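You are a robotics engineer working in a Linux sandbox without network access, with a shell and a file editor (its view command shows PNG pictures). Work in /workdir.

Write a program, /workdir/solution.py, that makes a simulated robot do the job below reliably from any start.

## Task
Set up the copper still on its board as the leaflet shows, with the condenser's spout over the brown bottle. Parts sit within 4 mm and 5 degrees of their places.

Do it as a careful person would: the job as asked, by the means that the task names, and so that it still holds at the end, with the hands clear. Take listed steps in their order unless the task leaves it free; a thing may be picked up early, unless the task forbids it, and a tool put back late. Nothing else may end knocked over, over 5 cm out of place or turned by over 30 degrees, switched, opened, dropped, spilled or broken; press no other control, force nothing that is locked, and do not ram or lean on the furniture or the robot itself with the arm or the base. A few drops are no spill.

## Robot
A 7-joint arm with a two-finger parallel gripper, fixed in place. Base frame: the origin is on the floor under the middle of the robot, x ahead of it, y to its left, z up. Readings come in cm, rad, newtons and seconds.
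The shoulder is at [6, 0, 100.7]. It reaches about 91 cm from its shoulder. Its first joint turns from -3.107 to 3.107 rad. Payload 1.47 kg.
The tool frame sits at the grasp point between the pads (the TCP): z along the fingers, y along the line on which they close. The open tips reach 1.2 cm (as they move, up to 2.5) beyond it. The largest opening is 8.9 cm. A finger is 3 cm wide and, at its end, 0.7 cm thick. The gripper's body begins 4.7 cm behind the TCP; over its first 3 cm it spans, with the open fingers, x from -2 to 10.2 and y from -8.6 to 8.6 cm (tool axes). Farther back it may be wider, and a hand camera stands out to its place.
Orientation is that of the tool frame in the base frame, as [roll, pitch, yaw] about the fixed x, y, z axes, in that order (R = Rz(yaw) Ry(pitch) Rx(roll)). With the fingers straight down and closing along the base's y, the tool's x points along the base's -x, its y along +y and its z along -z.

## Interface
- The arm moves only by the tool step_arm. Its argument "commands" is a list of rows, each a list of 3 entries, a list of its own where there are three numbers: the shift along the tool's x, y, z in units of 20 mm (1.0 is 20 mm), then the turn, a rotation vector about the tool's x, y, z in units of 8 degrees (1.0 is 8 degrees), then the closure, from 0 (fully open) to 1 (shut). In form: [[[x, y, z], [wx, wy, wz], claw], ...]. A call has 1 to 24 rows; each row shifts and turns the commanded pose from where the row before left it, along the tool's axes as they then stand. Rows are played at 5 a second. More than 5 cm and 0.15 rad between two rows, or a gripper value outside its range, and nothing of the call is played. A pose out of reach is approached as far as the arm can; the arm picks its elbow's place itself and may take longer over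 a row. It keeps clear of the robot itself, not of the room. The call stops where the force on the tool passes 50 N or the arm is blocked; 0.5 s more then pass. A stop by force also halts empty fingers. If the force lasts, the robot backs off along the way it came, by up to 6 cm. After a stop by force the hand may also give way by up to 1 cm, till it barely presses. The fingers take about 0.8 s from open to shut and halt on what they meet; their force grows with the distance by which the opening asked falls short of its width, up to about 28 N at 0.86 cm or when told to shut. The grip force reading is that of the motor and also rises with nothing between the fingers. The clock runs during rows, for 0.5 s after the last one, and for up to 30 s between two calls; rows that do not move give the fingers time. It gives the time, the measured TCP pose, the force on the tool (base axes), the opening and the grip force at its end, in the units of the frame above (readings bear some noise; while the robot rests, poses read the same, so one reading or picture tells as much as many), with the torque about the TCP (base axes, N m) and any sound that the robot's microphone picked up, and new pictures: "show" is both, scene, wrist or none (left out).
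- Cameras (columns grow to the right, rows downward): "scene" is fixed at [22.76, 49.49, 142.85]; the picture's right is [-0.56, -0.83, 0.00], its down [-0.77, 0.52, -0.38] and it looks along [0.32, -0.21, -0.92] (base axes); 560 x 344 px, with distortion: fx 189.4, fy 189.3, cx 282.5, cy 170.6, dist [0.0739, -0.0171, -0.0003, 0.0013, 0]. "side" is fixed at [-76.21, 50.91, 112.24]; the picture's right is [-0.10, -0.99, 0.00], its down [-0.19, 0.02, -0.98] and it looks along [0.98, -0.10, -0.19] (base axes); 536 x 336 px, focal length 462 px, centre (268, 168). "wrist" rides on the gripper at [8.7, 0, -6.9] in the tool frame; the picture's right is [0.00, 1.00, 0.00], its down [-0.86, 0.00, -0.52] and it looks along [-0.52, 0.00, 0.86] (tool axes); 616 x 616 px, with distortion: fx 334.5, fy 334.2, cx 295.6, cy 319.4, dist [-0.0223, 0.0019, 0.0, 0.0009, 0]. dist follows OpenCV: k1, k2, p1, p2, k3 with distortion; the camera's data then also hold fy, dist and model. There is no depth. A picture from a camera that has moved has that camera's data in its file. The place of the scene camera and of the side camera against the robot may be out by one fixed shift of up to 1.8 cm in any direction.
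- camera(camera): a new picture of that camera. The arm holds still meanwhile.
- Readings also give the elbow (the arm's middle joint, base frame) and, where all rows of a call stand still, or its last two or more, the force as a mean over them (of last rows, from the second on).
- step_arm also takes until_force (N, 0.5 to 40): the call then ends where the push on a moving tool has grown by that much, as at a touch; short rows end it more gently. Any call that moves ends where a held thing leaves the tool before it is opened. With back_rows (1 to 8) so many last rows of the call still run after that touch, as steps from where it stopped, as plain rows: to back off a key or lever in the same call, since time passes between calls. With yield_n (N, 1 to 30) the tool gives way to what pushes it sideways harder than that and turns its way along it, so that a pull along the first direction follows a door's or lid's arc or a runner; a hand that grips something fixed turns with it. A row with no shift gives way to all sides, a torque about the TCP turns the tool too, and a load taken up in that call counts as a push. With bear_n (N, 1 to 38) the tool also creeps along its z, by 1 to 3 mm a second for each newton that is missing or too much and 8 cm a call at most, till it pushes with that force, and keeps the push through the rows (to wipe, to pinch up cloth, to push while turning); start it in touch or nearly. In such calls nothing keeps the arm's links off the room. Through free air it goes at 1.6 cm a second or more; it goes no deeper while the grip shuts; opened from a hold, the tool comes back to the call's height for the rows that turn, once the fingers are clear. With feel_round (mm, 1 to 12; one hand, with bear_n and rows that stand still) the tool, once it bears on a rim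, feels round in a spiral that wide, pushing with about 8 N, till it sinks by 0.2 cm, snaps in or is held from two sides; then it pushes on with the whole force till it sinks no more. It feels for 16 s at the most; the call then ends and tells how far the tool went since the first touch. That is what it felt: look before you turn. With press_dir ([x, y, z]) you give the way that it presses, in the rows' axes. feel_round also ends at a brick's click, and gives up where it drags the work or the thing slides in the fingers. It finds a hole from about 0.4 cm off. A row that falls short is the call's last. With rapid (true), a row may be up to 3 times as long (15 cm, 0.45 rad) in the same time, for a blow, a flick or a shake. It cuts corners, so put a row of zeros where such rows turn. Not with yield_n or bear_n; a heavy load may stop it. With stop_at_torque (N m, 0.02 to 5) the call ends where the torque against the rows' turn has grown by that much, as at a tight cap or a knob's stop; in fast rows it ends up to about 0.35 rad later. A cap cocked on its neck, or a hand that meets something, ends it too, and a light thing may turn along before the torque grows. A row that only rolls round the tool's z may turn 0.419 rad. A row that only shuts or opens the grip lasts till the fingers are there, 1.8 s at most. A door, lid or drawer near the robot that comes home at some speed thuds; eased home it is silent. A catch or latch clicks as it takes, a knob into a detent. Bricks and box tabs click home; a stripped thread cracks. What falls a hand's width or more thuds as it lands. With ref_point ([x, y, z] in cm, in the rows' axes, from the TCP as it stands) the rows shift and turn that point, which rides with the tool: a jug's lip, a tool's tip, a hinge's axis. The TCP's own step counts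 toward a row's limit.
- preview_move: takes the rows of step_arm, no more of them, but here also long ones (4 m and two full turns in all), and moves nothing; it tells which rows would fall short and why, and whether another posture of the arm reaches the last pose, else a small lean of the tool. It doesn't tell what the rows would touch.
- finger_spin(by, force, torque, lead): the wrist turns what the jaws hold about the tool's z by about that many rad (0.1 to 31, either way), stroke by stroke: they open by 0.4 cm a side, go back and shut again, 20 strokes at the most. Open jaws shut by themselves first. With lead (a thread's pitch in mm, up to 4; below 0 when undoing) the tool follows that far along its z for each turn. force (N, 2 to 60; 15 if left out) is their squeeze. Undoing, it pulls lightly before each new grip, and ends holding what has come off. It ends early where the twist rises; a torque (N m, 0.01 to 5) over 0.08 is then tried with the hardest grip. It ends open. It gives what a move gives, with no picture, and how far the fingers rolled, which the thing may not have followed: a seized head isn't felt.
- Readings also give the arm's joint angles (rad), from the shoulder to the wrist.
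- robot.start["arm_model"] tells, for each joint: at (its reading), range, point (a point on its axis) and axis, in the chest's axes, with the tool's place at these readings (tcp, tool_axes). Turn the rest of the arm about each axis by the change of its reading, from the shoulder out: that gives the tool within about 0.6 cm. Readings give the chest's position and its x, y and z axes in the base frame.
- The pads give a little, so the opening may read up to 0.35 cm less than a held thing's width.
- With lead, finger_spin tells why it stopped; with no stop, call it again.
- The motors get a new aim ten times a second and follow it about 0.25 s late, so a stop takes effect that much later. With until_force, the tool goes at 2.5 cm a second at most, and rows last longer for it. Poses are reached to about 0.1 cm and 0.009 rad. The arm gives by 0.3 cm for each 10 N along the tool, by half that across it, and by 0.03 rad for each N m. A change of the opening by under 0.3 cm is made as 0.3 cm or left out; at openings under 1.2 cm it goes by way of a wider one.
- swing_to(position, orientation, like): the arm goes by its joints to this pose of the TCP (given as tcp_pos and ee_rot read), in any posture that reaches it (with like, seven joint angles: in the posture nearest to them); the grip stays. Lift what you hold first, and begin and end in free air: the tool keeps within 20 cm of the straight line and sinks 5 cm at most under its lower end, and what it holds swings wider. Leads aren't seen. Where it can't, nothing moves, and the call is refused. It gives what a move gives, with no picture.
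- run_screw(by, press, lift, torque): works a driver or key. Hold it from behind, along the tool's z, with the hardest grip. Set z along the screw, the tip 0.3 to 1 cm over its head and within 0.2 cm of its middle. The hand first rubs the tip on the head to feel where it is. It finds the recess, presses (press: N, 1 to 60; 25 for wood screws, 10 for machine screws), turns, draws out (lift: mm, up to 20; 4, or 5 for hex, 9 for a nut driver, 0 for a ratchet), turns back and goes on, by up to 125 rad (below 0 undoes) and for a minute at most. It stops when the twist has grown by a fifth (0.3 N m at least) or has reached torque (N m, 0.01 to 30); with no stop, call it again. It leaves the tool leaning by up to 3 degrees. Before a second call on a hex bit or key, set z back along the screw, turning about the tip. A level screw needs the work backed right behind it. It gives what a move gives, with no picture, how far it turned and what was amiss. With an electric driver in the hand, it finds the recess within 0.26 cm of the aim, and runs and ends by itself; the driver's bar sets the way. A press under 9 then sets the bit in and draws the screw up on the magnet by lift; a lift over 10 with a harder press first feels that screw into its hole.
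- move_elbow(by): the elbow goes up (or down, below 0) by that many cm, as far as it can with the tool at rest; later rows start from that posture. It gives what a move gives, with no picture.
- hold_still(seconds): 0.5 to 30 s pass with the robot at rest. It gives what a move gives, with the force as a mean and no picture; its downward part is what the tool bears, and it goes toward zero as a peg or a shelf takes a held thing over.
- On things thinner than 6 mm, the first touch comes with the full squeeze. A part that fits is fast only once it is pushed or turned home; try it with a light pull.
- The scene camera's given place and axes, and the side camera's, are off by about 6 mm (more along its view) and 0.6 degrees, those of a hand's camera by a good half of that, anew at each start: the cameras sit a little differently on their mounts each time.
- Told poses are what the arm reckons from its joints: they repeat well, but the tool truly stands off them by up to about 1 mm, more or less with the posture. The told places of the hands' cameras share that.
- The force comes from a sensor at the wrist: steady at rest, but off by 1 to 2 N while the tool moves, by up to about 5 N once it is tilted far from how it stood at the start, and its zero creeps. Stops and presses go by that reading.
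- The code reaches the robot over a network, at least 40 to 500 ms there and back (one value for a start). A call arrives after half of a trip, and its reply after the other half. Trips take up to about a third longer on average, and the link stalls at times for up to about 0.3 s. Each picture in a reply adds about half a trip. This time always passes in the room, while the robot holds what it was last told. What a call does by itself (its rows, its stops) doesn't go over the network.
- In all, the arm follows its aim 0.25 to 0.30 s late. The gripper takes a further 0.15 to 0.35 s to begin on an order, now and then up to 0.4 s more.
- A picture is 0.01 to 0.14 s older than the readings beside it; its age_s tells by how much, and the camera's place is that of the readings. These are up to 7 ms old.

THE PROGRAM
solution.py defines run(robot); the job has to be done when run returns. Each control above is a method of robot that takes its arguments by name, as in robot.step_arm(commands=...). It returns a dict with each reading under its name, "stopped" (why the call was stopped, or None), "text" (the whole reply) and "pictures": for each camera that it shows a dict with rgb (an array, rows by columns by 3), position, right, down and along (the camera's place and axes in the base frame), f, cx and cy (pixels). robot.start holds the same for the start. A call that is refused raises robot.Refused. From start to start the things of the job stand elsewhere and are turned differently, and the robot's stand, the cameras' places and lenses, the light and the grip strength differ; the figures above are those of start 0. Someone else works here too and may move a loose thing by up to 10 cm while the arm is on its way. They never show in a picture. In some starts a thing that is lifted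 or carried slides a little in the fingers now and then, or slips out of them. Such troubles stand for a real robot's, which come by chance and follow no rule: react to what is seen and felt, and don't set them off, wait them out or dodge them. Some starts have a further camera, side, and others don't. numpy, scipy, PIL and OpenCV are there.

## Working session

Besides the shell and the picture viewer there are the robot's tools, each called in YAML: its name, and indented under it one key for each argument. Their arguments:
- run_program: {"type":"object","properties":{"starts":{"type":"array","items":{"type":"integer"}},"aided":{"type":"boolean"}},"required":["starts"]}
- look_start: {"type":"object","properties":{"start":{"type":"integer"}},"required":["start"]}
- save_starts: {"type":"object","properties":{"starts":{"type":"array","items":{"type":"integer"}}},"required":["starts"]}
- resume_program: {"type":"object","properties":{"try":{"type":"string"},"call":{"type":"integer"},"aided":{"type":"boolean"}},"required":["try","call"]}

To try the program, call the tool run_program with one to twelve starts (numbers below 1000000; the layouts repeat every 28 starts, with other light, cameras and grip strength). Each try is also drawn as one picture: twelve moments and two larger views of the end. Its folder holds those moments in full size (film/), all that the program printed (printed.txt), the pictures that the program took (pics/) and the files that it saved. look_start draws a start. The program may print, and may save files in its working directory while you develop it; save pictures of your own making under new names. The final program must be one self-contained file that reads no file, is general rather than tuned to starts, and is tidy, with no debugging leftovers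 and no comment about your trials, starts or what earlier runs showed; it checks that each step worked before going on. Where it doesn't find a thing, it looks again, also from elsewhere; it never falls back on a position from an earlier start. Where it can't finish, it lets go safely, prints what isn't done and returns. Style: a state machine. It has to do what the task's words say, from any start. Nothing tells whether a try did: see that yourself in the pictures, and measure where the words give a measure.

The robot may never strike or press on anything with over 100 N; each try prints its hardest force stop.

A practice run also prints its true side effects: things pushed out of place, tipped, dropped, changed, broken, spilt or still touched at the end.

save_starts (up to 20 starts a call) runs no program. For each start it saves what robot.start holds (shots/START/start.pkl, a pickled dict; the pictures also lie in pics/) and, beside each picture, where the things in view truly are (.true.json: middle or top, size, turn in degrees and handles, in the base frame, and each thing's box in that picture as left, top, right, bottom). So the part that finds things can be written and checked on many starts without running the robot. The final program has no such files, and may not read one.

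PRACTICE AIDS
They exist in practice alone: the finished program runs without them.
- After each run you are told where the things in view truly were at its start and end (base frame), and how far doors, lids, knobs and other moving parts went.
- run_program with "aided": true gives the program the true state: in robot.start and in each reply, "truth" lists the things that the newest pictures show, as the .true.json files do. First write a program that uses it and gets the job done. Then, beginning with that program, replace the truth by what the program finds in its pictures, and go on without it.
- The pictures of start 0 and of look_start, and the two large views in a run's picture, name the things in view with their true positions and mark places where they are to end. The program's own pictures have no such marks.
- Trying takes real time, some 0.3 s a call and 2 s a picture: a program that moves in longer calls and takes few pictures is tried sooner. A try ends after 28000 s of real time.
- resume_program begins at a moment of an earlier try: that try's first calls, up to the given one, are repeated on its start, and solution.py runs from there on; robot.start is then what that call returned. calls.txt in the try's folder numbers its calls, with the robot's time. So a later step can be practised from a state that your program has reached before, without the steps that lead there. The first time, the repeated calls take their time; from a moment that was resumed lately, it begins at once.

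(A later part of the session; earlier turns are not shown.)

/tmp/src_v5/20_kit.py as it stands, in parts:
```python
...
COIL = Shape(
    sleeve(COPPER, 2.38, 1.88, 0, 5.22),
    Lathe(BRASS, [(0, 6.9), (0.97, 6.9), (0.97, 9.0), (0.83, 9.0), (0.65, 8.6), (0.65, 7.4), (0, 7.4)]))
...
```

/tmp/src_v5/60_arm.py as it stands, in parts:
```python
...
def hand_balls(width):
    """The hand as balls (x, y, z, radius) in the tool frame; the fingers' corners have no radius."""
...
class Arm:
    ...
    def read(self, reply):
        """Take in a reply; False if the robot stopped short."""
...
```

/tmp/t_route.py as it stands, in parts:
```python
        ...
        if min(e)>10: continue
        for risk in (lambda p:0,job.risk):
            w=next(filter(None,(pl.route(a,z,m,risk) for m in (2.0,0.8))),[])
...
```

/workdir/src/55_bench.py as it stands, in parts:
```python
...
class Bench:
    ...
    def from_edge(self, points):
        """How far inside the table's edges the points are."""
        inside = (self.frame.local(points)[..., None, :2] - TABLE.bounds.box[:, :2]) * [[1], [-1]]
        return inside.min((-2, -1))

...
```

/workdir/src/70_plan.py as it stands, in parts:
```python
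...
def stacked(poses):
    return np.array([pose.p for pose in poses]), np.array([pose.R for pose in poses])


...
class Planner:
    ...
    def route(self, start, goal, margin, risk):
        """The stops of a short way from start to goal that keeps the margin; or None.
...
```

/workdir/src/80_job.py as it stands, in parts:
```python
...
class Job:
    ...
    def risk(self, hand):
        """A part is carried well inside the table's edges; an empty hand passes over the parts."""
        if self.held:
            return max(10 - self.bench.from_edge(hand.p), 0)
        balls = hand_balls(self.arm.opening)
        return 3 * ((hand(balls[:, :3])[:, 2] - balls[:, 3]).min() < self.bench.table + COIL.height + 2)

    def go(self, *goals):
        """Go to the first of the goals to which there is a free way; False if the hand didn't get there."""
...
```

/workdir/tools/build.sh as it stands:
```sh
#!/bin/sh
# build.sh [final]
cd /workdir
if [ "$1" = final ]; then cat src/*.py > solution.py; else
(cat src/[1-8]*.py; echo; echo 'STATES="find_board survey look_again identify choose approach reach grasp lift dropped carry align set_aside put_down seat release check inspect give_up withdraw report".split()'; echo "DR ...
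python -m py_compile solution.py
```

```bash
cd /workdir; cat src/70_plan.py src/80_job.py
```

```text
# ---------------------------------------------------------------------------
# Planning
# ---------------------------------------------------------------------------

ROOMY = 3.0
CAMERA = Pose((8.7, 0, -6.9), [[0, -0.857, -0.516], [1, 0, 0], [0, -0.516, 0.857]])


def stacked(poses):
    return np.array([pose.p for pose in poses]), np.array([pose.R for pose in poses])


def backed(hand, by, slant=0.0):
    """The hand drawn back along its fingers, or at a slant to them in the plane of the pads."""
    return hand.shifted(-by * hand.R @ vec(np.sin(slant), 0, np.cos(slant)))


def clearance(points, radii, obstacles):
    """For each obstacle and each row of balls, the least gap between them, ROOMY at the most."""
    gaps = np.full((len(obstacles), *points.shape[:2]), ROOMY)
    for thing, own in zip(obstacles, gaps):
        local = thing.pose.local(points)
        near = thing.shape.bounds.distance(local) - radii < ROOMY
        if near.any():
            size = np.broadcast_to(radii, near.shape)[near]
            own[near] = thing.shape.distance(local[near], ROOMY + size.max()) - size
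    return np.minimum(gaps.min(2), ROOMY)


class Planner:
    """Finds poses and ways for the hand, given as balls with what it holds, among obstacles."""

    def __init__(self, kin, balls, obstacles):
        self.kin, self.balls, self.obstacles = kin, balls, obstacles

    def gaps(self, poses):
        places, frames = stacked(poses)
        points = places[:, None] + self.balls[:, :3] @ frames.transpose(0, 2, 1)
        return clearance(points, self.balls[:, 3], self.obstacles)

    def assess(self, poses, reserve=0.0):
        """For each pose: the gap to each obstacle (-inf if out of reach), and how awkward the posture is."""
        joints, spare, forearm = self.kin.solve(*stacked(poses))
        gaps, able = np.full((len(self.obstacles), len(poses)), -np.inf), np.flatnonzero(spare > reserve)
        if len(able):
            gaps[:, able] = np.minimum(self.gaps([poses[i] for i in able]),
                                       clearance(forearm[able], np.array(self.kin.LINK_RADIUS), self.obstacles))
        return gaps, np.maximum(1 - spare / 4, 0) + (joints[:, 6] / 2.2) ** 4 + joints[:, 4] ** 2

    def rate(self, poses, reserve=0.0):
        """For each pose: the least gap, and a cost for tight gaps and awkward postures."""
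        gaps, awkward = self.assess(poses, reserve)
        return gaps.min(0), awkward + 3 * np.sum(np.maximum(1 - gaps / 2, 0) ** 3, 0)

    def may_swing(self, joints, pose):
        """Whether the hand stays clear, and much as it points, while the joints go to their proper posture."""
        poses = [Pose(*each) for each in zip(*self.kin.forward(np.linspace(joints, self.kin.posture(pose), 12))[:2])]
        return self.gaps(poses).min() > 2.5 and max(angle_between(each.axis, pose.axis) for each in poses) < rad(30)

    def effort(self, a, b):
        return np.hypot(norm(b.p - a.p), 20 * norm(self.kin.turning(a, b))) + 4

    def side_exits(self, pose):
        """Where the way straight up is tight: the roomiest poses to the side, and those above them."""
        if self.gaps([pose.shifted(UP * rise) for rise in (4, 8, 12)]).min() >= 2:
            return []
        shifts = [level(way, far) + UP * 1.5 for way in rad(np.arange(0, 360, 30)) for far in (4, 8)]
        shifts = [shift for shift in shifts
                  if self.gaps([pose.shifted(share * shift) for share in (0.33, 0.67, 1)]).min() > 0.4]
        shifts.sort(key=lambda shift: self.rate([pose.shifted(shift + UP * rise) for rise in (0, 4, 8, 12)])[1].sum())
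        return [pose.shifted(shift + UP * rise) for shift in shifts[:4] for rise in (0, 6, 12)]

    def crossroads(self, ends):
        """Poses above the ends, and drawn in toward the robot, through which a way may lead."""
        poses = []
        for end, other in (ends, ends[::-1]):
            poses += self.side_exits(end)
            azimuth, radius = self.kin.azimuth(end.p), norm((end.p - self.kin.shoulder)[:2])
            heights = [h for h in self.kin.shoulder[2] + np.arange(-14, 17, 5) if h > end.p[2] + 2]
            poses += [backed(end, by) for by in (4, 8, 14)] + [end.shifted(UP * by) for by in (3, 7)]
            for height, drawn in itertools.product([end.p[2]] + heights, (0, 7, 16)):
                if radius - drawn > 33 or (drawn == 0 and height > end.p[2]):
                    point = self.kin.around(azimuth, radius - drawn, height)
                    poses += [Pose(point, end.R), Pose(point, other.R), hand_pose(point, azimuth, rad(15))]
        return poses

    def route(self, start, goal, margin, risk):
        """The stops of a short way from start to goal that keeps the margin; or None.

        risk tells for a pose by what factor a stretch to or from it counts as longer."""
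        nodes = [start, goal] + self.crossroads([start, goal])
        gaps = self.rate(nodes)[0]
        if gaps[1] < 0:
            return None
        nodes = nodes[:2] + [node for node, gap in zip(nodes[2:], gaps[2:]) if gap >= margin]
        risks, costs = [risk(node) for node in nodes], np.zeros((len(nodes), len(nodes)))
        for (i, a), (j, b) in itertools.combinations(enumerate(nodes), 2):
            costs[i, j] = self.effort(a, b) + norm((b.p - a.p)[:2]) * max(risks[i], risks[j])
        tight = [(end.p, gap - 0.2) for end, gap in zip(nodes, np.maximum(gaps[:2], -15))]
        floor, checked = np.minimum(self.assess([start, goal])[0].min(1, keepdims=True) - 0.2, 0.3), set()
        for _ in range(400):
            before = dijkstra(costs, directed=False, indices=1, return_predecessors=True)[1]
            if before[0] < 0:
                break
            way = [0]
            while way[-1] != 1:
                way.append(before[way[-1]])
            for i, j in zip(way, way[1:]):
                if (i, j) not in checked:
                    poses = self.kin.between(nodes[i], nodes[j], 1.5)
                    needed = [min(margin, *(gap + 0.15 * norm(pose.p - p) for p, gap in tight)) for pose in poses]
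                    if (self.assess(poses)[0] < np.maximum(needed, floor)).any():
                        costs[i, j] = costs[j, i] = 0
                        break
                    checked.add((i, j))
            else:
                return [nodes[i] for i in way[1:]]
        return None

    def vantages(self, target, distance, heading, tilt):
        """Hand poses that show the target from about that distance, the nearest to these angles first."""
        poses, costs = [], []
        for turn, lean, scale, above in itertools.product(
                rad(np.arange(-100, 101, 20)), rad(np.arange(-15, 61, 15)), (0.85, 1, 1.2), rad([-5, 10, 25])):
            hand = hand_pose(target, heading + turn, lean)
            camera = hand @ CAMERA
            poses.append(hand.shifted(target - camera(scale * distance * vec(0, -np.sin(above), np.cos(above)))))
            costs.append(turn ** 2 + 2 * (lean - tilt) ** 2 + 8 * (scale - 1) ** 2 + 3 * (above - rad(10)) ** 2)
        gaps, awkward = self.rate(poses, 0.5)
        return [poses[i] for i in np.argsort(np.array(costs) + 0.3 * awkward) if gaps[i] >= 2.5]

    def hover(self, pose, least):
        """The pose raised by least or more, till it is clear of everything."""
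        poses = [pose.shifted(UP * (least + more)) for more in np.arange(0, 6.1, 0.5)]
        gaps = np.minimum(self.rate(poses)[0], 1.8)
        return poses[int(np.argmax(gaps > gaps.max() - 0.1))]


# ---------------------------------------------------------------------------
# The job
# ---------------------------------------------------------------------------

# Where to look for the board from: turns of the arm about its shoulder, round after round.
LOOKOUTS = rad([[-5, 25, 55], [70, 40, 10], [-20, -45, -70], [85, 110, 135]])
# Where to look for the parts: x and y in the board's frame, the hand's heading against the board, its tilt.
SURVEYS = ([(-8, -24, -60, 30), (-4, -24, 20, 20), (-12, 0, 0, 15), (-2, 0, 70, 30),
            (6, 22, 50, 35), (-8, 24, -30, 20), (4, 12, -50, 30)],
           [(10, 26, 0, 40), (-10, 26, 60, 20), (-12, 10, -60, 20), (0, -4, 0, 40),
            (-12, -10, 60, 20), (0, -18, -30, 40), (-8, -30, -20, 10)])
# Sideways shifts (cm) with which to try again where a part lands on a rim.
NUDGES = [vec(0, 0, 0)] + [level(angle, size) for size in (0.15, 0.3) for angle in rad([0, 180, 90, 270])]
TOUCH, PUSH = 4.0, 7.0  # N
SEATED = 0.35
TWISTED = 0.3  # the upper arm's roll from which the elbow is set upright again


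class Job:
    """A state machine: each state is a method that does one step, checks it and returns the next state."""

    def __init__(self, robot):
        self.arm = Arm(robot)
        self.kin = self.arm.kin
        self.bench = None
        self.part = self.grip = self.goal = None  # what is being moved, how, and where to
        self.parking = False  # whether the goal is only a spot on the table
        self.held = None  # the thing in the fingers, in the tool frame
        self.taken = None  # that thing's pose in the tool frame, and the hand's pose, as the fingers shut
        self.misses = []  # hand poses at which they didn't get hold
        self.unsure = False  # whether the part was let go higher than expected
        self.views = []
        self.lost = []  # where parts were last seen
        self.vetted = {}  # parts, as they stood, that will still be within reach at their turn
        self.tries = Counter()
        self.problem = None  # why the job can't be finished

    def run(self):
        state = self.find_board
        while state:
            try:
                state = state()
            except Exception as error:
                state = self.fail(f"{type(error).__name__} in {state.__name__}: {error}")

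    # Helpers

    def again(self, what, limit):
        """Count a try; False once there have been too many."""
        self.tries[what] += 1
        return self.tries[what] <= limit

    def fail(self, problem):
        self.problem = self.problem or problem
        return self.give_up if self.again("give up", 3) else self.report

    def lose(self, names):
        """Forget where these parts are, and with them all that stood on them."""
        bench, names = self.bench, set(names)
        for name, part in PARTS.items():
            if name in names or (name in bench.fixed and names.intersection(bench.bases(part))):
                names.add(name)
                bench.fixed.discard(name)
                self.lost.append(bench.things.pop(name).centre)
        bench.shaken |= names
        return self.look_again

    def planner(self):
        balls = laden_balls(self.arm.width, self.held) if self.held else hand_balls(self.arm.opening)
        return Planner(self.kin, balls, self.bench.obstacles())

    def risk(self, hand):
        """A part is carried well inside the table's edges; an empty hand passes over the parts."""
        if self.held:
            return max(10 - self.bench.from_edge(hand.p), 0)
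        balls = hand_balls(self.arm.opening)
        return 3 * ((hand(balls[:, :3])[:, 2] - balls[:, 3]).min() < self.bench.table + COIL.height + 2)

    def go(self, *goals):
        """Go to the first of the goals to which there is a free way; False if the hand didn't get there."""
        arm, planner = self.arm, self.planner()
        ways = (planner.route(arm.aim, goal, margin, self.risk) for margin in (2.0, 0.8) for goal in goals)
        way = next(filter(None, ways), [])
        for stop in way:
            if abs(arm.joints[2]) > TWISTED and planner.may_swing(arm.joints, arm.aim):
                arm.swing(arm.aim)
            if not self.intact() or not arm.travel(stop):
                return False
        return bool(way)

    def look_at(self, target, distance, heading, tilt):
        """A list with a picture of the target, empty if the hand finds no place to take it from."""
        return [self.arm.look()] if self.go(*self.planner().vantages(target, distance, heading, tilt)[:4]) else []

    def look_round(self, target, distance):
        bearing = self.kin.azimuth(target)
        return sum((self.look_at(target, distance, bearing + rad(turn), rad(tilt))
                    for turn, tilt in ((-70, 5), (0, 45), (70, 5))), [])

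    def vanished(self, views):
        """The parts that the views don't show; one that was in its place gets a closer look first."""
        bench = self.bench
        return [name for name in bench.gone(PARTS, views)
                if name not in bench.fixed or bench.gone([name], self.look_round(bench.things[name].centre, 27))]

    def finder(self, bench, part):
        return GripFinder(self.kin, part, bench.obstacles(part.name), self.misses)

    def standoff(self, hand):
        """The pose from which the hand comes in to the part, or to which it leaves."""
        pose = self.bench.things[self.part.name].pose
        return backed(hand, STANDOFF, self.finder(self.bench, self.part).descents([hand], self.grip.hold, pose)[1][0])

    def held_thing(self, hand):
        return Thing(self.held.shape, hand @ self.held.pose)

    def intact(self):
        """False if the fingers have lost what they held."""
        return not self.held or self.grip.hold.fills(self.arm.width, 0.6)

    def gauge(self, view):
        """Note it if the view shows that the part has slid or swung in the fingers."""
        (pose, then), hand, others = self.taken, view.tool, self.bench.others()
        downs = [-UP, -hand.R @ then.R[2]] if angle_between(hand.R[2], then.R[2]) > rad(15) else [-UP]
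        loose = self.part.name in self.bench.shaken and self.part.shape is not DIAL
        fit = slid(Thing(self.part.shape, hand @ pose), view, downs, others, loose)
        unmoved = refine(self.held_thing(hand), [view], UNMOVED, others)
        if clarity(fit, [view], others) > 1.3 * clarity(unmoved, [view], others):
            self.held = Thing(fit.shape, hand.inverse() @ fit.pose)

    def seated_hand(self):
        """The hand's pose when what it holds is at its goal."""
        place = self.goal if self.parking else self.bench.place(self.part)
        if not self.parking and not self.part.shape.keyed:
            place = Pose.upright(place.p, self.goal.yaw)
        return place @ self.held.pose.inverse()

    # Finding things

    def find_board(self):
        """Look down from high up, further round each time, till the board shows."""
        arm, kin = self.arm, self.kin
        if not self.again("board", len(LOOKOUTS)):
            return self.fail("the board is nowhere to be seen")
        high = kin.shoulder[2] + 17
        arm.travel(arm.aim.shifted(UP * max(high - arm.aim.p[2], 0)))
        turns = LOOKOUTS[self.tries["board"] - 1]
        for turn in sorted(turns, reverse=bool(kin.azimuth(arm.aim.p) > turns[1])):
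            arm.swing(hand_pose(kin.around(turn, 44, high), turn, rad(31)))
            self.views.append(arm.look())
        height = table_height(calibrate(arm.mount, self.views))
< truncated lines 292-364 >
...t_handling(pose, bench.shifts(part, pose, robot), part.shape.keyed)

    def rescue(self):
        """A handling that moves a part away before the growing still shuts it in, or None."""
        bench = self.bench
        for name in bench.loose()[1:]:
            thing = bench.things.get(name)
            if thing and self.vetted.get(name) is not thing and bench.things["plank"].distance(thing.centre, 9) < 9:
                later = self.way_to_place(bench.at_turn_of(name), name)
                if later and later.cost < HARD:
                    self.vetted[name] = thing
                    continue
                now = self.way_to_park(bench, name)
                if now and not (later and later.cost < now.cost + 1) and self.again(("rescue", name), 6):
                    return now
        return None

    def make_room(self, name):
        """A handling that parks the part for a new grip, or else a neighbour that is in the hand's way."""
        bench = self.bench
        found, centre = self.way_to_park(bench, name), bench.things[name].centre
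        neighbours = [other for other in bench.loose() if other != name and other in bench.things]
        for other in sorted(neighbours, key=lambda other: norm(bench.things[other].centre - centre))[:3]:
            aside = not found and self.way_to_park(bench, other)
            if aside and self.way_to_park(bench.with_part(other, aside.goal), name):
                return aside
        return found

    def choose(self):
        """Tick off what is in its place, and decide what to move next, by which grip and where to."""
        bench = self.bench
        if self.problem:
            return self.give_up
        if not bench.loose():
            return self.inspect
        part = PARTS[bench.loose()[0]]
        if part.name not in bench.things:
            return self.fail(f"the {part.name} is nowhere to be seen")
        if bench.in_place(part, rad(2.5 if self.tries[part.name] < 3 else 4)):
            bench.fixed.add(part.name)
            return self.choose
        rescue = self.rescue()
        if not rescue and not self.again(part.name, 16):
            return self.fail(f"the {part.name} doesn't get to its place")
        lying = bench.things[part.name].fallen and part.shape is not DIAL
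        burden = bench.burden(part.name)
        direct = None if rescue or lying or burden else self.way_to_place(bench, part.name)
        handling = rescue or direct or self.make_room(burden or part.name)
        if not handling:
            return self.fail(f"the hand has no room to take the {part.name}")
        self.part, self.grip, self.goal, self.parking = handling.part, handling.grip, handling.goal, not direct
        return self.approach

    # Moving a part

    def approach(self):
        """Come near in two steps, and see each time that the part and its neighbours are where they were."""
        arm, bench, name = self.arm, self.bench, self.part.name
        thing, arm.opening = bench.things[name], self.grip.hold.opening
        heading, tilt, _ = hand_angles(thing.pose @ self.grip.hand)
        views = self.look_at(thing.centre, 27, heading + rad(30), max(tilt, rad(10)))
        if name in bench.shaken:
            views += self.look_at(thing.centre, 22, heading - rad(60), rad(40))
        gone = bench.gone(bench.loose(), views[-1:])
        if gone:
            return self.lose(gone)
        if name in bench.shaken and views:
            bench.things[name] = bench.relocated(name, views) or thing
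            if angle_between(bench.things[name].pose.axis, thing.pose.axis) > rad(7) and self.again(("askew", name), 3):
                return self.choose
        if not self.go(self.standoff(bench.things[name].pose @ self.grip.hand)):
            return self.lose([name])
        self.views = views + [arm.look()]
        gone = bench.gone(bench.loose(), self.views[-1:])
        if gone or not self.confirm():
            return self.lose(gone or [name])
        pose = bench.things[name].pose
        cramped = np.isinf(self.finder(bench, self.part).descents([pose @ self.grip.hand], self.grip.hold, pose)[0][0])
        return self.choose if cramped and self.again(("cramped", name), 2) else self.reach

    def confirm(self):
        """False if the newest view shows that the part isn't where it was; else all the views refine its pose."""
        bench, name = self.bench, self.part.name
        hidden = share_in_sight(bench.things[name], self.views[-1], bench.others(name)) < 0.5
        fit = (hidden or bench.refitted(name, self.views[-1:])) and bench.refitted(name, self.views)
        bench.things[name] = fit or bench.things[name]
        return bool(fit)

    def reach(self):
        """Bring the open fingers round the part."""
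        arm = self.arm
        hand = self.bench.things[self.part.name].pose @ self.grip.hand
        outside = self.standoff(hand)
        if arm.travel(outside) and (arm.creep(hand, 0.4, TOUCH) or arm.pose.near(hand, 0.4, 0.05)):
            self.views.append(arm.look())
            if self.confirm():
                return self.grasp
        self.misses.append(hand)
        arm.travel(outside, 1.5)
        return self.lose([self.part.name])

    def grasp(self):
        """Shut the fingers, and see by their opening that they are on the part."""
        arm, hold, name = self.arm, self.grip.hold, self.part.name
        arm.grip(hold.width + 0.5)
        arm.grip(hold.width - 1.1)
        if not hold.fills(arm.width, 0.45):
            self.misses.append(arm.aim)
            arm.grip(hold.opening)
            arm.travel(self.standoff(arm.aim), 1.5)
            return self.lose([name])
        pose = arm.pose.inverse() @ self.bench.things.pop(name).pose
        middle, axis = (pose @ self.grip.frame)(UP * (hold.low + hold.high) / 2), (pose @ self.grip.frame).axis
        pose = pose.turned(turn_onto(axis, axis * [1, 0, 1]), middle)  # the pads square and centre it
        self.held = Thing(self.part.shape, pose.shifted(vec(0, -middle[1], 0)))
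        self.taken, self.unsure, self.tries["carry"] = (self.held.pose, arm.pose), False, 0
        return self.lift

    def lift(self):
        """Raise the part straight up till it is clear of what it stood on or in."""
        arm, planner = self.arm, self.planner()
        poses = [arm.aim.shifted(UP * rise) for rise in np.arange(0.8, self.part.depth + 1.7, 0.4)]
        gaps = np.minimum(planner.rate(poses)[0], 0.7)
        arm.creep(poses[int(np.argmax(gaps > gaps.max() - 0.05))], 0.4, 20)
        return self.dropped if not self.intact() else self.put_down if self.parking else self.carry

    def dropped(self):
        """Note where the part left the fingers."""
        self.lost.append(self.held_thing(self.arm.pose).centre)
        self.bench.shaken.add(self.part.name)
        self.held, self.tries["laid", self.part.name] = None, 0
        self.arm.grip(self.grip.hold.opening)
        return self.look_again

    def peeks(self, view, side):
        """Poses to one side of the part's place from which its base shows past it, the best first."""
        bench, planner = self.bench, self.planner()
        hover = planner.hover(self.seated_hand(), self.part.depth + 2)
        heading = hand_angles(hover)[0]
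        poses = [hover.shifted(level(heading, -back) + level(heading + np.pi / 2, side * aside) + UP * up)
                 for back in (-3, 1, 5, 9) for aside in (3, 7) for up in (0, 4)]
        poses = [pose for pose, gap in zip(poses, planner.rate(poses, 0.3)[0]) if gap > 1.2]

        def worth(pose):
            there, held = view.imagined(pose), self.held_thing(pose)
            shares = [share_in_sight(bench.things[name], there, bench.others(name) + [held])
                      for name in bench.bases(self.part)]
            return min(shares) - 0.02 * norm(pose.p - hover.p)

        return sorted(poses, key=worth, reverse=True)

    def carry(self):
        """Bring the part near its place, and take a picture of it and its base from either side."""
        if not self.again("carry", 2):
            return self.set_aside
        views = []
        for side in (-1, 1):
            arrived = self.go(*self.peeks(self.views[-1], side)[:3])
            if not self.intact():
                return self.dropped
            if arrived:
                views.append(self.arm.look())
        if not views:
            return self.carry
        self.views = views
        return self.align

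    def align(self):
        """Measure how the part sits in the fingers and where its base stands."""
        bench = self.bench
        self.gauge(self.views[-1])
        views = [view.without(self.held_thing(view.tool)) for view in self.views]
        for name in bench.bases(self.part):
            fit = bench.refitted(name, views)
            if not fit:
                return self.carry
            bench.things[name] = fit
        return self.seat

    def seat(self):
        """Lower the part onto its base."""
        if self.go(self.planner().hover(self.seated_hand(), self.part.depth + 2)) and self.insert():
            return self.release
        return self.carry if self.intact() else self.dropped

    def insert(self):
        """Lower the part till it bears, with nudges if it lands on a rim. True if it has gone in by its depth."""
        arm, depth = self.arm, self.part.depth
        for count, nudge in enumerate(NUDGES):
            aim = self.seated_hand().shifted(nudge)
            if arm.travel(aim.shifted(UP * (depth + (0.5 if count else 1.2))), 1.2) and self.intact():
                arm.creep(aim.shifted(UP * -0.6), 0.12, PUSH)
            if not self.intact():
                return False
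            if self.proud() > SEATED and count % 4 == 0:
                self.gauge(arm.look())
            self.unsure = abs(self.proud()) > SEATED
            if self.proud() < np.clip(depth - 1, SEATED, 1.2):
                return True
            arm.creep(arm.aim.shifted(UP * 0.6), 0.3, 20)
        arm.travel(self.seated_hand().shifted(UP * (depth + 2)), 1.2)
        return False

    def proud(self):
        """How much higher the part is than its goal."""
        return self.arm.pose.p[2] - self.seated_hand().p[2]

    def set_aside(self):
        """Choose a spot on the table for the part in the fingers."""
        bench, part, robot, planner = self.bench, self.part, self.kin.shoulder, self.planner()
        if not self.again("set aside", 12):
            return self.fail(f"the {part.name} can't be put down")
        spots = bench.stands(part, robot) + bench.berths(part, self.held_thing(self.arm.aim).pose, robot)
        for spot in spots[self.tries["put down", part.name] % len(spots):]:
            spins = HEADINGS[:1 if part.shape is PIPE or part.shape.keyed and spot.lean > FALLEN else None]
            goals = [spot @ Pose.upright((0, 0, 0), spin) for spin in spins]
            hands = [goal @ self.held.pose.inverse() for goal in goals]
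            costs = self.finder(bench, part).descents(hands, self.grip.hold, spot)[0]
            costs += [0.005 * planner.effort(self.arm.aim, hand) if level_enough(hand) else np.inf for hand in hands]
            if np.isfinite(costs.min()):
                self.goal, self.parking = goals[costs.argmin()], True
                return self.put_down
        return self.fail(f"there is no room for the {part.name}")

    def put_down(self):
        """Lower the part onto the table, or into the rack."""
        arm, bench, name = self.arm, self.bench, self.part.name
        racked = name in RACKED and self.goal.lean < FALLEN
        if self.go(self.planner().hover(self.seated_hand(), 2 + racked * self.part.depth)) and self.intact():
            view = arm.look()
            self.gauge(view)
            if racked:
                rack = bench.refitted("rack", [view.without(self.held_thing(view.tool))]) or bench.things["rack"]
                self.goal, bench.things["rack"] = rack.pose @ bench.things["rack"].pose.inverse() @ self.goal, rack
                if self.insert():
                    return self.release
            elif arm.travel(self.seated_hand().shifted(UP * 1.5), 1.2):
                arm.creep(self.seated_hand().shifted(UP * -1.0), 0.12, TOUCH)
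                if self.intact() and self.proud() < 1.2:
                    self.tries["laid", name] = int(self.goal.lean > FALLEN)
                    return self.release
        self.tries["put down", name] += 1
        return self.set_aside if self.intact() else self.dropped

    def release(self):
        """Let go and back away."""
        arm = self.arm
        self.bench.things[self.part.name] = self.held_thing(self.seated_hand())
        self.held = None
        arm.grip(self.grip.hold.opening)
        arm.travel(self.standoff(arm.aim), 1.5)
        return self.check

    def check(self):
        """See that the part stands where it was put; if that is in doubt, see from all sides how it stands."""
        bench, name = self.bench, self.part.name
        thing, views = bench.things[name], [self.arm.look()]
        fit = bench.refitted(name, views)
        if not fit or not fit.pose.near(thing.pose, 0.35, 0.05) or self.unsure or self.part.shape is CUP:
            fit = bench.relocated(name, views + self.look_round(thing.centre, 24))
        if not fit:
            return self.lose([name])
        bench.things[name] = fit
        if fit.upright and self.part.shape is not DIAL:
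            bench.shaken.discard(name)
        if self.part.shape is COIL and not self.parking:  # it may have turned the cup
            bench.things["cup"] = bench.refitted("cup", views) or bench.things["cup"]
            if not bench.in_place(PARTS["cup"]):
                bench.fixed.discard("cup")
        return self.choose

    # Ending

    def inspect(self):
        """Look the whole still over."""
        gone = self.vanished(self.look_round(self.bench.frame((0, 1, 16)), 36))
        return self.lose(gone) if gone else self.withdraw

    def give_up(self):
        """Put down what the fingers hold: on a free spot or, failing that, on what is below."""
        if self.held and self.tries["give up"] == 1:
            return self.set_aside
        if self.held:
            self.arm.creep(self.arm.aim.shifted(UP * (self.bench.table - self.arm.aim.p[2])), 0.4, TOUCH)
            self.held = None
            self.arm.grip(self.grip.hold.opening)
        return self.withdraw if self.bench else self.report

    def withdraw(self):
        """Take the hand clear of the table."""
        kin = self.kin
        azimuth = kin.azimuth(self.bench.frame.p)
        self.go(hand_pose(kin.around(azimuth, 34, kin.shoulder[2] + 15), azimuth, rad(10)))
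        return self.report

    def report(self):
        if self.problem:
            print(f"Not in place: {', '.join(self.bench.loose() if self.bench else PARTS)}. Reason: {self.problem}.")
        else:
            print("The still is set up.")
        return None
```

```bash
cd /workdir; python - <<'E'
import re
p='src/70_plan.py'; s=open(p).read()
s=s.replace('''    def route(self, start, goal, margin, risk):
        """The stops of a short way from start to goal that keeps the margin; or None.

        risk tells for a pose by what factor a stretch to or from it counts as longer."""
''','''    def route(self, start, goal, margin, risks_at):
        """The stops of a short way from start to goal that keeps the margin and shuns risky stops; or None."""
''')
s=s.replace('''risks, costs = [risk(node) for node in nodes], np.zeros''','''risks, costs = risks_at(nodes), np.zeros''')
open(p,'w').write(s)
p='src/80_job.py'; s=open(p).read()
a=s.index('    def risk(self, hand):'); b=s.index('    def go(self, *goals):')
s=s[:a]+'''    def risks_at(self, stops):
        """For each stop, a way's two ends first, how much more a stretch to it counts.

        A part is carried well inside the table's edges, and an empty hand passes over the parts."""
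        if self.held:
            inside = self.bench.from_edge(stacked(stops)[0])
            return np.maximum(min(10, *inside[:2]) - 1 - inside, 0)
        balls = hand_balls(self.arm.opening)
        lowest = np.array([(stop(balls[:, :3])[:, 2] - balls[:, 3]).min() for stop in stops])
        return 3 * (lowest < self.bench.table + COIL.height + 2)

'''+s[b:]
s=s.replace('margin, self.risk) for','margin, self.risks_at) for')
open(p,'w').write(s)
s=open('/tmp/t_route.py').read()
s=s.replace("for risk in (lambda p:0,job.risk)","for risk in (lambda p:np.zeros(len(p)),job.risks_at)")
open('/tmp/t_route.py','w').write(s)
E
timeout 550 python /tmp/t_route.py | tail -45
```

```text
034_start1027 cup [(4, 5), (1, 14), (-1, 14), (8, 6)] [(4, 5), (8, 18), (7, 19), (8, 6)]
034_start1027 thermometer [(14, 8), (7, 19), (22, 36)] [(14, 8), (10, 15), (14, 29), (22, 36)]
035_start1031 cup [(6, 5), (-1, 24), (11, 6)] [(6, 5), (11, 29), (11, 6)]
035_start1031 cup [(8, 6), (0, 24), (17, 18)] [(8, 6), (10, 29), (17, 18)]
035_start1032 coil [(7, 13), (10, 24), (0, 24), (6, 11)] [(7, 13), (7, 16), (6, 29), (6, 11)]
035_start1033 sieve [(9, 5), (7, 13), (17, 21)] [(9, 5), (17, 24), (17, 21)]
037_start1045 thermometer [(14, 6), (7, 19), (14, 29), (22, 36)] [(14, 6), (7, 14), (10, 19), (14, 29), (22, 36)]
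177 7
```

```bash
cd /workdir; tools/build.sh final; awk 'length>120' solution.py; cp solution.py tools/final_v6.py; rm -rf /tmp/src_v6; cp -r src /tmp/src_v6; wc -l solution.py; grep -n "truth\|open(\|pickle" solution.py
```

```text
2338 solution.py
```

run_program:
  starts: [1139,1140,1141,1142,1143,1144,1145,1146,1147,1148]

```text
start 1139: the program ran to its end; ended at 632 s after 324 calls; force stops 0; side effects: none; picture: runs/043_start1139/film.png
truly, at the start (base frame, cm): spirit burner middle [27.7, 38.3, 75.1], turned -147.0 degrees; stove ring middle [32.1, 57.4, 75.8], turned -48.0 degrees; copper pot middle [21.8, 47.9, 76.9], turned 51.0 degrees; herb sieve middle [32.3, 32.7, 74.8], turned -139.0 degrees; herb column middle [34.5, 45.8, 75.6], turned 134.0 degrees; onion head middle [43.1, 64.3, 76.6], turned -67.0 degrees; receiver bottle middle [69.1, 22.3, 76.6], turned 46.0 degrees; condenser cup middle [63.1, 10.0, 76.3], turned -90.0 degrees; cooling coil middle [55.4, 21.8, 77.5], turned 55.0 degrees; swan neck pipe middle [40.9, 26.7, 79.7], turned -45.0 degrees; dial thermometer middle [45.3, 32.0, 74.8], turned -101.0 degrees
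truly, at the end (base frame, cm): spirit burner middle [47.0, 42.7, 76.7], turned -147.0 degrees; stove ring middle [47.0, 42.7, 77.4], turned -48.0 degrees; copper pot middle [47.0, 42.6, 83.3], turned 50.0 degrees; herb sieve middle [46.9, 42.6, 86.8], turned -104.0 degrees; herb column middle [47.0, 42.6, 88.8], turned 134.0 degrees; onion head middle [47.0, 42.6, 94.0], turned -87.0 degrees; receiver bottle middle [59.9, 29.8, 78.2], turned 26.0 degrees; condenser cup middle [56.5, 33.1, 86.0], turned -44.0 degrees; cooling coil middle [55.1, 34.5, 87.6], turned 55.0 degrees; swan neck pipe middle [51.2, 38.5, 96.4], turned -45.0 degrees; dial thermometer middle [48.2, 41.5, 102.1], turned -97.0 degrees
truly, parts that move: kettle lid turns from 0 (shut) to 82 (open) degrees: -0 at the start, -0 to -0 on the way, -0 at the end; kettle switch turns from 0 (shut) to 14 (open) degrees: 0 at the start, 0 to 0 on the way, 0 at the end
The still is set up.

start 1140: the program ran to its end; ended at 626 s after 357 calls; force stops 0; side effects: none; picture: runs/043_start1140/film.png
truly, at the start (base frame, cm): spirit burner middle [10.8, 40.1, 75.1], turned -41.0 degrees; stove ring middle [10.8, 61.6, 75.8], turned 33.0 degrees; copper pot middle [5.7, 49.7, 76.9], turned -39.0 degrees; herb sieve middle [16.7, 44.7, 74.8], turned -134.0 degrees; herb column middle [29.3, 60.6, 75.6], turned 163.0 degrees; onion head middle [20.1, 73.1, 76.6], turned 14.0 degrees; receiver bottle middle [36.2, 26.7, 76.6], turned 69.0 degrees; condenser cup middle [45.8, 13.1, 76.3], turned 96.0 degrees; cooling coil middle [50.1, 28.4, 77.5], turned -30.0 degrees; swan neck pipe middle [23.2, 30.2, 79.7], turned -45.0 degrees; dial thermometer middle [30.2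, 36.3, 74.9], turned -86.0 degrees; still leaflet middle [53.4, 42.2, 87.5], turned -47.0 degrees; kettle lid middle [74.0, -1.8, 112.5], turned to -0.0 degrees (shut 0.0, open 82.0)
truly, at the end (base frame, cm): spirit burner middle [29.2, 46.1, 76.7], turned -40.0 degrees; stove ring middle [29.3, 46.2, 77.4], turned 34.0 degrees; copper pot middle [29.2, 46.2, 83.3], turned -39.0 degrees; herb sieve middle [29.2, 46.1, 86.8], turned -104.0 degrees; herb column middle [29.3, 46.2, 88.8], turned 173.0 degrees; onion head middle [29.3, 46.3, 94.0], turned -6.0 degrees; receiver bottle middle [42.2, 33.3, 78.2], turned -11.0 degrees; condenser cup middle [38.9, 36.6, 86.0], turned -45.0 degrees; cooling coil middle [37.4, 38.1, 87.6], turned -30.0 degrees; swan neck pipe middle [33.4, 42.1, 96.4], turned -45.0 degrees; dial thermometer middle [30.4, 45.2, 102.1], turned 16.0 degrees; still leaflet middle [53.4, 42.2, 87.5], turned -47.0 degrees
truly, parts that move: kettle lid turns from 0 (shut) to 82 (open) degrees: -0 at the start, -0 to -0 on the way, -0 at the end; kettle switch turns from 0 (shut) to 14 (open) degrees: 0 at the start, 0 to 0 on the way, 0 at the end
The still is set up.

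start 1141: the program ran to its end; ended at 595 s after 333 calls; force stops 0; side effects: none; picture: runs/043_start1141/film.png
truly, at the start (base frame, cm): spirit burner middle [17.5, 46.0, 75.1], turned -103.0 degrees; stove ring middle [21.1, 67.0, 75.8], turned -45.0 degrees; copper pot middle [12.8, 57.8, 76.9], turned -52.0 degrees; herb sieve middle [26.4, 50.8, 74.8], turned 28.0 degrees; herb column middle [37.1, 68.9, 75.6], turned 100.0 degrees; onion head middle [28.3, 75.2, 76.6], turned -117.0 degrees; receiver bottle middle [63.4, 21.3, 76.6], turned 117.0 degrees; condenser cup middle [50.4, 17.3, 76.3], turned -55.0 degrees; cooling coil middle [53.0, 28.3, 77.5], turned -21.0 degrees; swan neck pipe middle [30.3, 37.3, 79.7], turned -45.0 degrees; dial thermometer middle [43.2, 25.0, 74.8], turned 105.0 degrees; still leaflet middle [60.5, 48.3, 87.5], turned -47.0 degrees; mug middle [66.5, -14.2, 95.7], turned -45.0 degrees
truly, at the end (base frame, cm): spirit burner middle [36.3, 53.3, 76.7], turned -103.0 degrees; stove ring middle [36.3, 53.3, 77.4], turned -45.0 degrees; copper pot middle [36.3, 53.3, 83.3], turned -52.0 degrees; herb sieve middle [36.3, 53.2, 86.8], turned 38.0 degrees; herb column middle [36.3, 53.2, 88.8], turned 100.0 degrees; onion head middle [36.3, 53.2, 94.0], turned -137.0 degrees; receiver bottle middle [49.2, 40.3, 78.2], turned -24.0 degrees; condenser cup middle [45.9, 43.8, 86.0], turned -44.0 degrees; cooling coil middle [44.5, 45.1, 87.6], turned -22.0 degrees; swan neck pipe middle [40.4, 49.2, 96.4], turned -45.0 degrees; dial thermometer middle [37.3, 52.2, 102.1], turned 114.0 degrees
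truly, parts that move: kettle switch turns from 0 (shut) to 14 (open) degrees: 0 at the start, 0 to 0 on the way, 0 at the end; top sink unit drawer slides from 0 (shut) to 475 (open) mm: 0 at the start, 0 to 0 on the way, 0 at the end
The still is set up.

start 1142: the program ran to its end; ended at 768 s after 359 calls; force stops 0; side effects: none; picture: runs/043_start1142/film.png
truly, at the start (base frame, cm): spirit burner middle [49.6, -3.9, 75.1], turned 54.0 degrees; stove ring middle [57.8, 22.3, 75.8], turned -102.0 degrees; copper pot middle [45.2, 25.8, 76.9], turned 169.0 degrees; herb sieve middle [45.0, 8.3, 74.8], turned -30.0 degrees; herb column middle [48.9, -12.4, 75.6], turned -95.0 degrees; onion head middle [71.5, 15.2, 76.6], turned -85.0 degrees; receiver bottle middle [59.8, -33.6, 76.6], turned 69.0 degrees; condenser cup middle [46.3, -34.9, 76.3], turned -165.0 degrees; cooling coil middle [52.4, -25.9, 77.5], turned 17.0 degrees; swan neck pipe middle [42.8, -5.1, 79.7], turned -90.0 degrees; dial thermometer middle [41.3, -24.9, 74.8], turned -156.0 degrees; still leaflet middle [72.0, -17.8, 87.5], turned -88.0 degrees
truly, at the end (base frame, cm): spirit burner middle [58.4, 2.0, 76.7], turned 84.0 degrees; stove ring middle [58.4, 2.1, 77.4], turned -102.0 degrees; copper pot middle [58.4, 2.0, 83.3], turned 168.0 degrees; herb sieve middle [58.4, 2.0, 86.8], turned 10.0 degrees; herb column middle [58.4, 2.0, 88.8], turned -95.0 degrees; onion head middle [58.4, 2.1, 94.0], turned -116.0 degrees; receiver bottle middle [58.3, -16.3, 78.2], turned -71.0 degrees; condenser cup middle [58.4, -11.5, 86.0], turned -90.0 degrees; cooling coil middle [58.4, -9.4, 87.6], turned 17.0 degrees; swan neck pipe middle [58.4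, -3.7, 96.4], turned -90.0 degrees; dial thermometer middle [58.4, 0.6, 102.1], turned -156.0 degrees
truly, parts that move: kettle lid turns from 0 (shut) to 82 (open) degrees: -0 at the start, -0 to -0 on the way, -0 at the end; kettle switch turns from 0 (shut) to 14 (open) degrees: 0 at the start, 0 to 0 on the way, 0 at the end
The still is set up.

start 1143: the program ran to its end; ended at 596 s after 306 calls; force stops 0; side effects: none; picture: runs/043_start1143/film.png
truly, at the start (base frame, cm): spirit burner middle [25.0, 43.5, 75.1], turned 147.0 degrees; stove ring middle [15.2, 67.5, 75.8], turned -53.0 degrees; copper pot middle [5.0, 59.0, 76.9], turned -40.0 degrees; herb sieve middle [17.1, 47.1, 74.8], turned 24.0 degrees; herb column middle [34.2, 70.9, 75.6], turned -39.0 degrees; onion head middle [21.7, 76.9, 76.6], turned -54.0 degrees; receiver bottle middle [51.5, 21.3, 76.6], turned 81.0 degrees; condenser cup middle [38.1, 25.4, 76.3], turned 43.0 degrees; cooling coil middle [52.7, 31.6, 77.5], turned 147.0 degrees; swan neck pipe middle [23.2, 37.3, 79.7], turned -45.0 degrees; dial thermometer middle [34.8, 35.6, 74.8], turned 108.0 degrees; mug middle [59.4, -14.2, 95.7], turned -45.0 degrees; kettle lid middle [74.0, 5.3, 112.5], turned to -0.0 degrees (shut 0.0, open 82.0); kettle switch middle [70.8, -5.3, 94.8], turned to 0.0 degrees (shut 0.0, open 14.0); kettle middle [75.9, 3.3, 102.4], turned -45.0 degrees; kettle base middle [73.7, 5.5, 92.1], turned -45.0 degrees
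truly, at the end (base frame, cm): spirit burner middle [29.2, 53.3, 76.7], turned 177.0 degrees; stove ring middle [29.1, 53.2, 77.4], turned -53.0 degrees; copper pot middle [29.1, 53.3, 83.3], turned -40.0 degrees; herb sieve middle [29.2, 53.2, 86.8], turned 94.0 degrees; herb column middle [29.1, 53.2, 88.8], turned -99.0 degrees; onion head middle [29.0, 53.2, 94.0], turned -104.0 degrees; receiver bottle middle [42.1, 40.3, 78.2], turned 101.0 degrees; condenser cup middle [38.9, 43.8, 86.0], turned -44.0 degrees; cooling coil middle [37.3, 45.3, 87.6], turned 147.0 degrees; swan neck pipe middle [33.2, 49.2, 96.4], turned -44.0 degrees; dial thermometer middle [30.1, 52.3, 102.1], turned 113.0 degrees
truly, parts that move: kettle lid turns from 0 (shut) to 82 (open) degrees: -0 at the start, -0 to -0 on the way, -0 at the end; kettle switch turns from 0 (shut) to 14 (open) degrees: 0 at the start, 0 to 0 on the way, 0 at the end
The still is set up.

start 1144: the program ran to its end; ended at 567 s after 323 calls; force stops 0; side effects: none; picture: runs/043_start1144/film.png
truly, at the start (base frame, cm): spirit burner middle [22.2, 39.6, 75.1], turned 137.0 degrees; stove ring middle [10.6, 66.0, 75.8], turned -48.0 degrees; copper pot middle [5.2, 53.5, 76.9], turned 58.0 degrees; herb sieve middle [28.0, 33.6, 74.8], turned -151.0 degrees; herb column middle [17.7, 49.3, 75.6], turned -164.0 degrees; onion head middle [26.5, 61.0, 76.6], turned -33.0 degrees; receiver bottle middle [36.5, 27.0, 76.6], turned -86.0 degrees; condenser cup middle [32.0, 18.4, 76.3], turned 152.0 degrees; cooling coil middle [51.8, 16.0, 77.5], turned 137.0 degrees; swan neck pipe middle [23.2, 30.2, 79.7], turned -45.0 degrees; dial thermometer middle [42.5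, 29.2, 74.8], turned -139.0 degrees
truly, at the end (base frame, cm): spirit burner middle [29.2, 46.2, 76.7], turned 178.0 degrees; stove ring middle [29.3, 46.2, 77.4], turned -48.0 degrees; copper pot middle [29.2, 46.2, 83.3], turned 59.0 degrees; herb sieve middle [29.1, 46.2, 86.8], turned -141.0 degrees; herb column middle [29.2, 46.2, 88.8], turned 177.0 degrees; onion head middle [29.2, 46.2, 94.0], turned -53.0 degrees; receiver bottle middle [42.1, 33.2, 78.2], turned -15.0 degrees; condenser cup middle [38.8, 36.6, 86.0], turned -45.0 degrees; cooling coil middle [37.4, 38.0, 87.6], turned 148.0 degrees; swan neck pipe middle [33.3, 42.0, 96.4], turned -45.0 degrees; dial thermometer middle [30.3, 45.0, 102.1], turned -144.0 degrees; still leaflet middle [51.8, 43.6, 87.5], turned -44.0 degrees
truly, parts that move: kettle lid turns from 0 (shut) to 82 (open) degrees: -0 at the start, -0 to -0 on the way, -0 at the end; kettle switch turns from 0 (shut) to 14 (open) degrees: 0 at the start, 0 to 0 on the way, 0 at the end
The still is set up.

start 1145: the program ran to its end; ended at 727 s after 354 calls; force stops 0; side effects: none; picture: runs/043_start1145/film.png
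truly, at the start (base frame, cm): spirit burner middle [41.2, 42.2, 75.1], turned -163.0 degrees; stove ring middle [30.1, 62.6, 75.8], turned -136.0 degrees; copper pot middle [19.8, 55.5, 76.9], turned 129.0 degrees; herb sieve middle [31.6, 45.1, 74.8], turned -79.0 degrees; herb column middle [48.6, 66.1, 75.6], turned 79.0 degrees; onion head middle [41.6, 73.6, 76.6], turned -40.0 degrees; receiver bottle middle [49.9, 33.7, 76.6], turned -66.0 degrees; condenser cup middle [64.4, 17.3, 76.3], turned 26.0 degrees; cooling coil middle [66.5, 33.3, 77.5], turned 35.0 degrees; swan neck pipe middle [40.9, 33.8, 79.7], turned -45.0 degrees; dial thermometer middle [59.2, 29.8, 74.8], turned 67.0 degrees
truly, at the end (base frame, cm): spirit burner middle [46.9, 49.8, 76.7], turned -95.0 degrees; stove ring middle [47.0, 49.8, 77.4], turned -136.0 degrees; copper pot middle [46.9, 49.8, 83.3], turned 129.0 degrees; herb sieve middle [46.9, 49.8, 86.8], turned -49.0 degrees; herb column middle [46.9, 49.7, 88.8], turned 79.0 degrees; onion head middle [46.9, 49.7, 94.0], turned -49.0 degrees; receiver bottle middle [59.8, 36.9, 78.2], turned 4.0 degrees; condenser cup middle [56.5, 40.2, 86.0], turned -44.0 degrees; cooling coil middle [55.0, 41.6, 87.6], turned 35.0 degrees; swan neck pipe middle [51.0, 45.7, 96.4], turned -45.0 degrees; dial thermometer middle [48.0, 48.6, 102.1], turned 72.0 degrees
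truly, parts that move: kettle lid turns from 0 (shut) to 82 (open) degrees: -0 at the start, -0 to -0 on the way, -0 at the end; kettle switch turns from 0 (shut) to 14 (open) degrees: 0 at the start, 0 to 0 on the way, 0 at the end
The still is set up.

start 1146: the program ran to its end; ended at 651 s after 322 calls; force stops 0; side effects: none; picture: runs/043_start1146/film.png
truly, at the start (base frame, cm): spirit burner middle [16.6, 39.2, 75.1], turned 103.0 degrees; stove ring middle [38.1, 64.9, 75.8], turned 56.0 degrees; copper pot middle [15.9, 54.9, 76.9], turned -62.0 degrees; herb sieve middle [24.1, 43.2, 74.8], turned 9.0 degrees; herb column middle [31.0, 56.4, 75.6], turned 12.0 degrees; onion head middle [23.2, 65.3, 76.6], turned 47.0 degrees; receiver bottle middle [31.6, 35.7, 76.6], turned 138.0 degrees; condenser cup middle [49.9, 17.6, 76.3], turned -139.0 degrees; cooling coil middle [63.8, 22.1, 77.5], turned 38.0 degrees; swan neck pipe middle [30.3, 30.2, 79.7], turned -45.0 degrees; dial thermometer middle [37.8, 16.9, 74.8], turned -118.0 degrees
truly, at the end (base frame, cm): spirit burner middle [36.2, 46.2, 76.7], turned 103.0 degrees; stove ring middle [36.3, 46.2, 77.4], turned -54.0 degrees; copper pot middle [36.3, 46.3, 83.3], turned -62.0 degrees; herb sieve middle [36.3, 46.3, 86.8], turned 18.0 degrees; herb column middle [36.3, 46.2, 88.8], turned -9.0 degrees; onion head middle [36.3, 46.3, 94.0], turned 48.0 degrees; receiver bottle middle [49.2, 33.2, 78.2], turned 48.0 degrees; condenser cup middle [45.9, 36.7, 86.0], turned -44.0 degrees; cooling coil middle [44.4, 38.1, 87.6], turned 47.0 degrees; swan neck pipe middle [40.3, 42.2, 96.4], turned -45.0 degrees; dial thermometer middle [37.3, 45.3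, 102.1], turned -123.0 degrees
truly, parts that move: kettle lid turns from 0 (shut) to 82 (open) degrees: -0 at the start, -0 to -0 on the way, -0 at the end; kettle switch turns from 0 (shut) to 14 (open) degrees: 0 at the start, 0 to 0 on the way, 0 at the end
The still is set up.

start 1147: the program ran to its end; ended at 854 s after 442 calls; force stops 0; side effects: none; picture: runs/043_start1147/film.png
truly, at the start (base frame, cm): spirit burner middle [65.0, 30.3, 75.1], turned -91.0 degrees; stove ring middle [54.5, 33.5, 75.8], turned -104.0 degrees; copper pot middle [39.9, 24.1, 76.9], turned -104.0 degrees; herb sieve middle [43.3, 6.9, 74.8], turned -115.0 degrees; herb column middle [71.1, 21.0, 75.6], turned 100.0 degrees; onion head middle [61.6, 20.9, 76.6], turned -166.0 degrees; receiver bottle middle [50.8, -26.0, 76.6], turned -91.0 degrees; condenser cup middle [38.7, -21.1, 76.3], turned 64.0 degrees; cooling coil middle [48.5, -18.3, 77.5], turned 156.0 degrees; swan neck pipe middle [37.8, 4.9, 79.7], turned -90.0 degrees; dial thermometer middle [45.4, -6.6, 74.8], turned -3.0 degrees; still leaflet middle [67.7, -8.0, 87.5], turned -90.0 degrees
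truly, at the end (base frame, cm): spirit burner middle [53.3, 11.9, 76.7], turned -90.0 degrees; stove ring middle [53.3, 12.1, 77.4], turned -104.0 degrees; copper pot middle [53.4, 12.1, 83.3], turned -104.0 degrees; herb sieve middle [53.4, 12.1, 86.8], turned -114.0 degrees; herb column middle [53.3, 12.1, 88.8], turned -20.0 degrees; onion head middle [53.3, 12.0, 94.0], turned 175.0 degrees; receiver bottle middle [53.4, -6.1, 78.2], turned -70.0 degrees; condenser cup middle [53.3, -1.5, 86.0], turned -90.0 degrees; cooling coil middle [53.3, 0.5, 87.6], turned 94.0 degrees; swan neck pipe middle [53.2, 6.3, 96.4], turned -90.0 degrees; dial thermometer middle [53.3, 10.6, 102.1], turned -2.0 degrees; still leaflet middle [67.7, -8.0, 87.5], turned -90.0 degrees
truly, parts that move: kettle switch turns from 0 (shut) to 14 (open) degrees: 0 at the start, 0 to 0 on the way, 0 at the end; top sink unit drawer slides from 0 (shut) to 475 (open) mm: 0 at the start, 0 to 0 on the way, 0 at the end
The still is set up.

start 1148: the program ran to its end; ended at 668 s after 341 calls; force stops 0; side effects: none; picture: runs/043_start1148/film.png
truly, at the start (base frame, cm): spirit burner middle [30.2, 41.1, 75.1], turned 39.0 degrees; stove ring middle [43.6, 64.9, 75.8], turned -58.0 degrees; copper pot middle [23.8, 55.0, 76.9], turned -131.0 degrees; herb sieve middle [38.9, 43.8, 74.8], turned -133.0 degrees; herb column middle [50.6, 71.7, 75.6], turned -47.0 degrees; onion head middle [31.7, 70.7, 76.6], turned 73.0 degrees; receiver bottle middle [46.7, 37.6, 76.6], turned 144.0 degrees; condenser cup middle [65.4, 27.2, 76.3], turned -158.0 degrees; cooling coil middle [61.9, 13.7, 77.5], turned 16.0 degrees; swan neck pipe middle [40.9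, 33.8, 79.7], turned -45.0 degrees; dial thermometer middle [56.4, 31.5, 74.9], turned 130.0 degrees
truly, at the end (base frame, cm): spirit burner middle [46.9, 49.8, 76.7], turned 30.0 degrees; stove ring middle [47.0, 49.8, 77.4], turned -108.0 degrees; copper pot middle [46.8, 49.8, 83.3], turned -131.0 degrees; herb sieve middle [46.7, 49.9, 86.8], turned -133.0 degrees; herb column middle [46.8, 49.8, 88.8], turned -113.0 degrees; onion head middle [46.8, 49.8, 94.0], turned 82.0 degrees; receiver bottle middle [59.7, 36.9, 78.2], turned -146.0 degrees; condenser cup middle [56.5, 40.2, 86.0], turned -44.0 degrees; cooling coil middle [55.0, 41.6, 87.6], turned 16.0 degrees; swan neck pipe middle [50.9, 45.7, 96.4], turned -45.0 degrees; dial thermometer middle [47.9, 48.7, 102.1], turned 115.0 degrees
truly, parts that move: top sink unit drawer slides from 0 (shut) to 475 (open) mm: 0 at the start, 0 to 0 on the way, 0 at the end
The still is set up.
```

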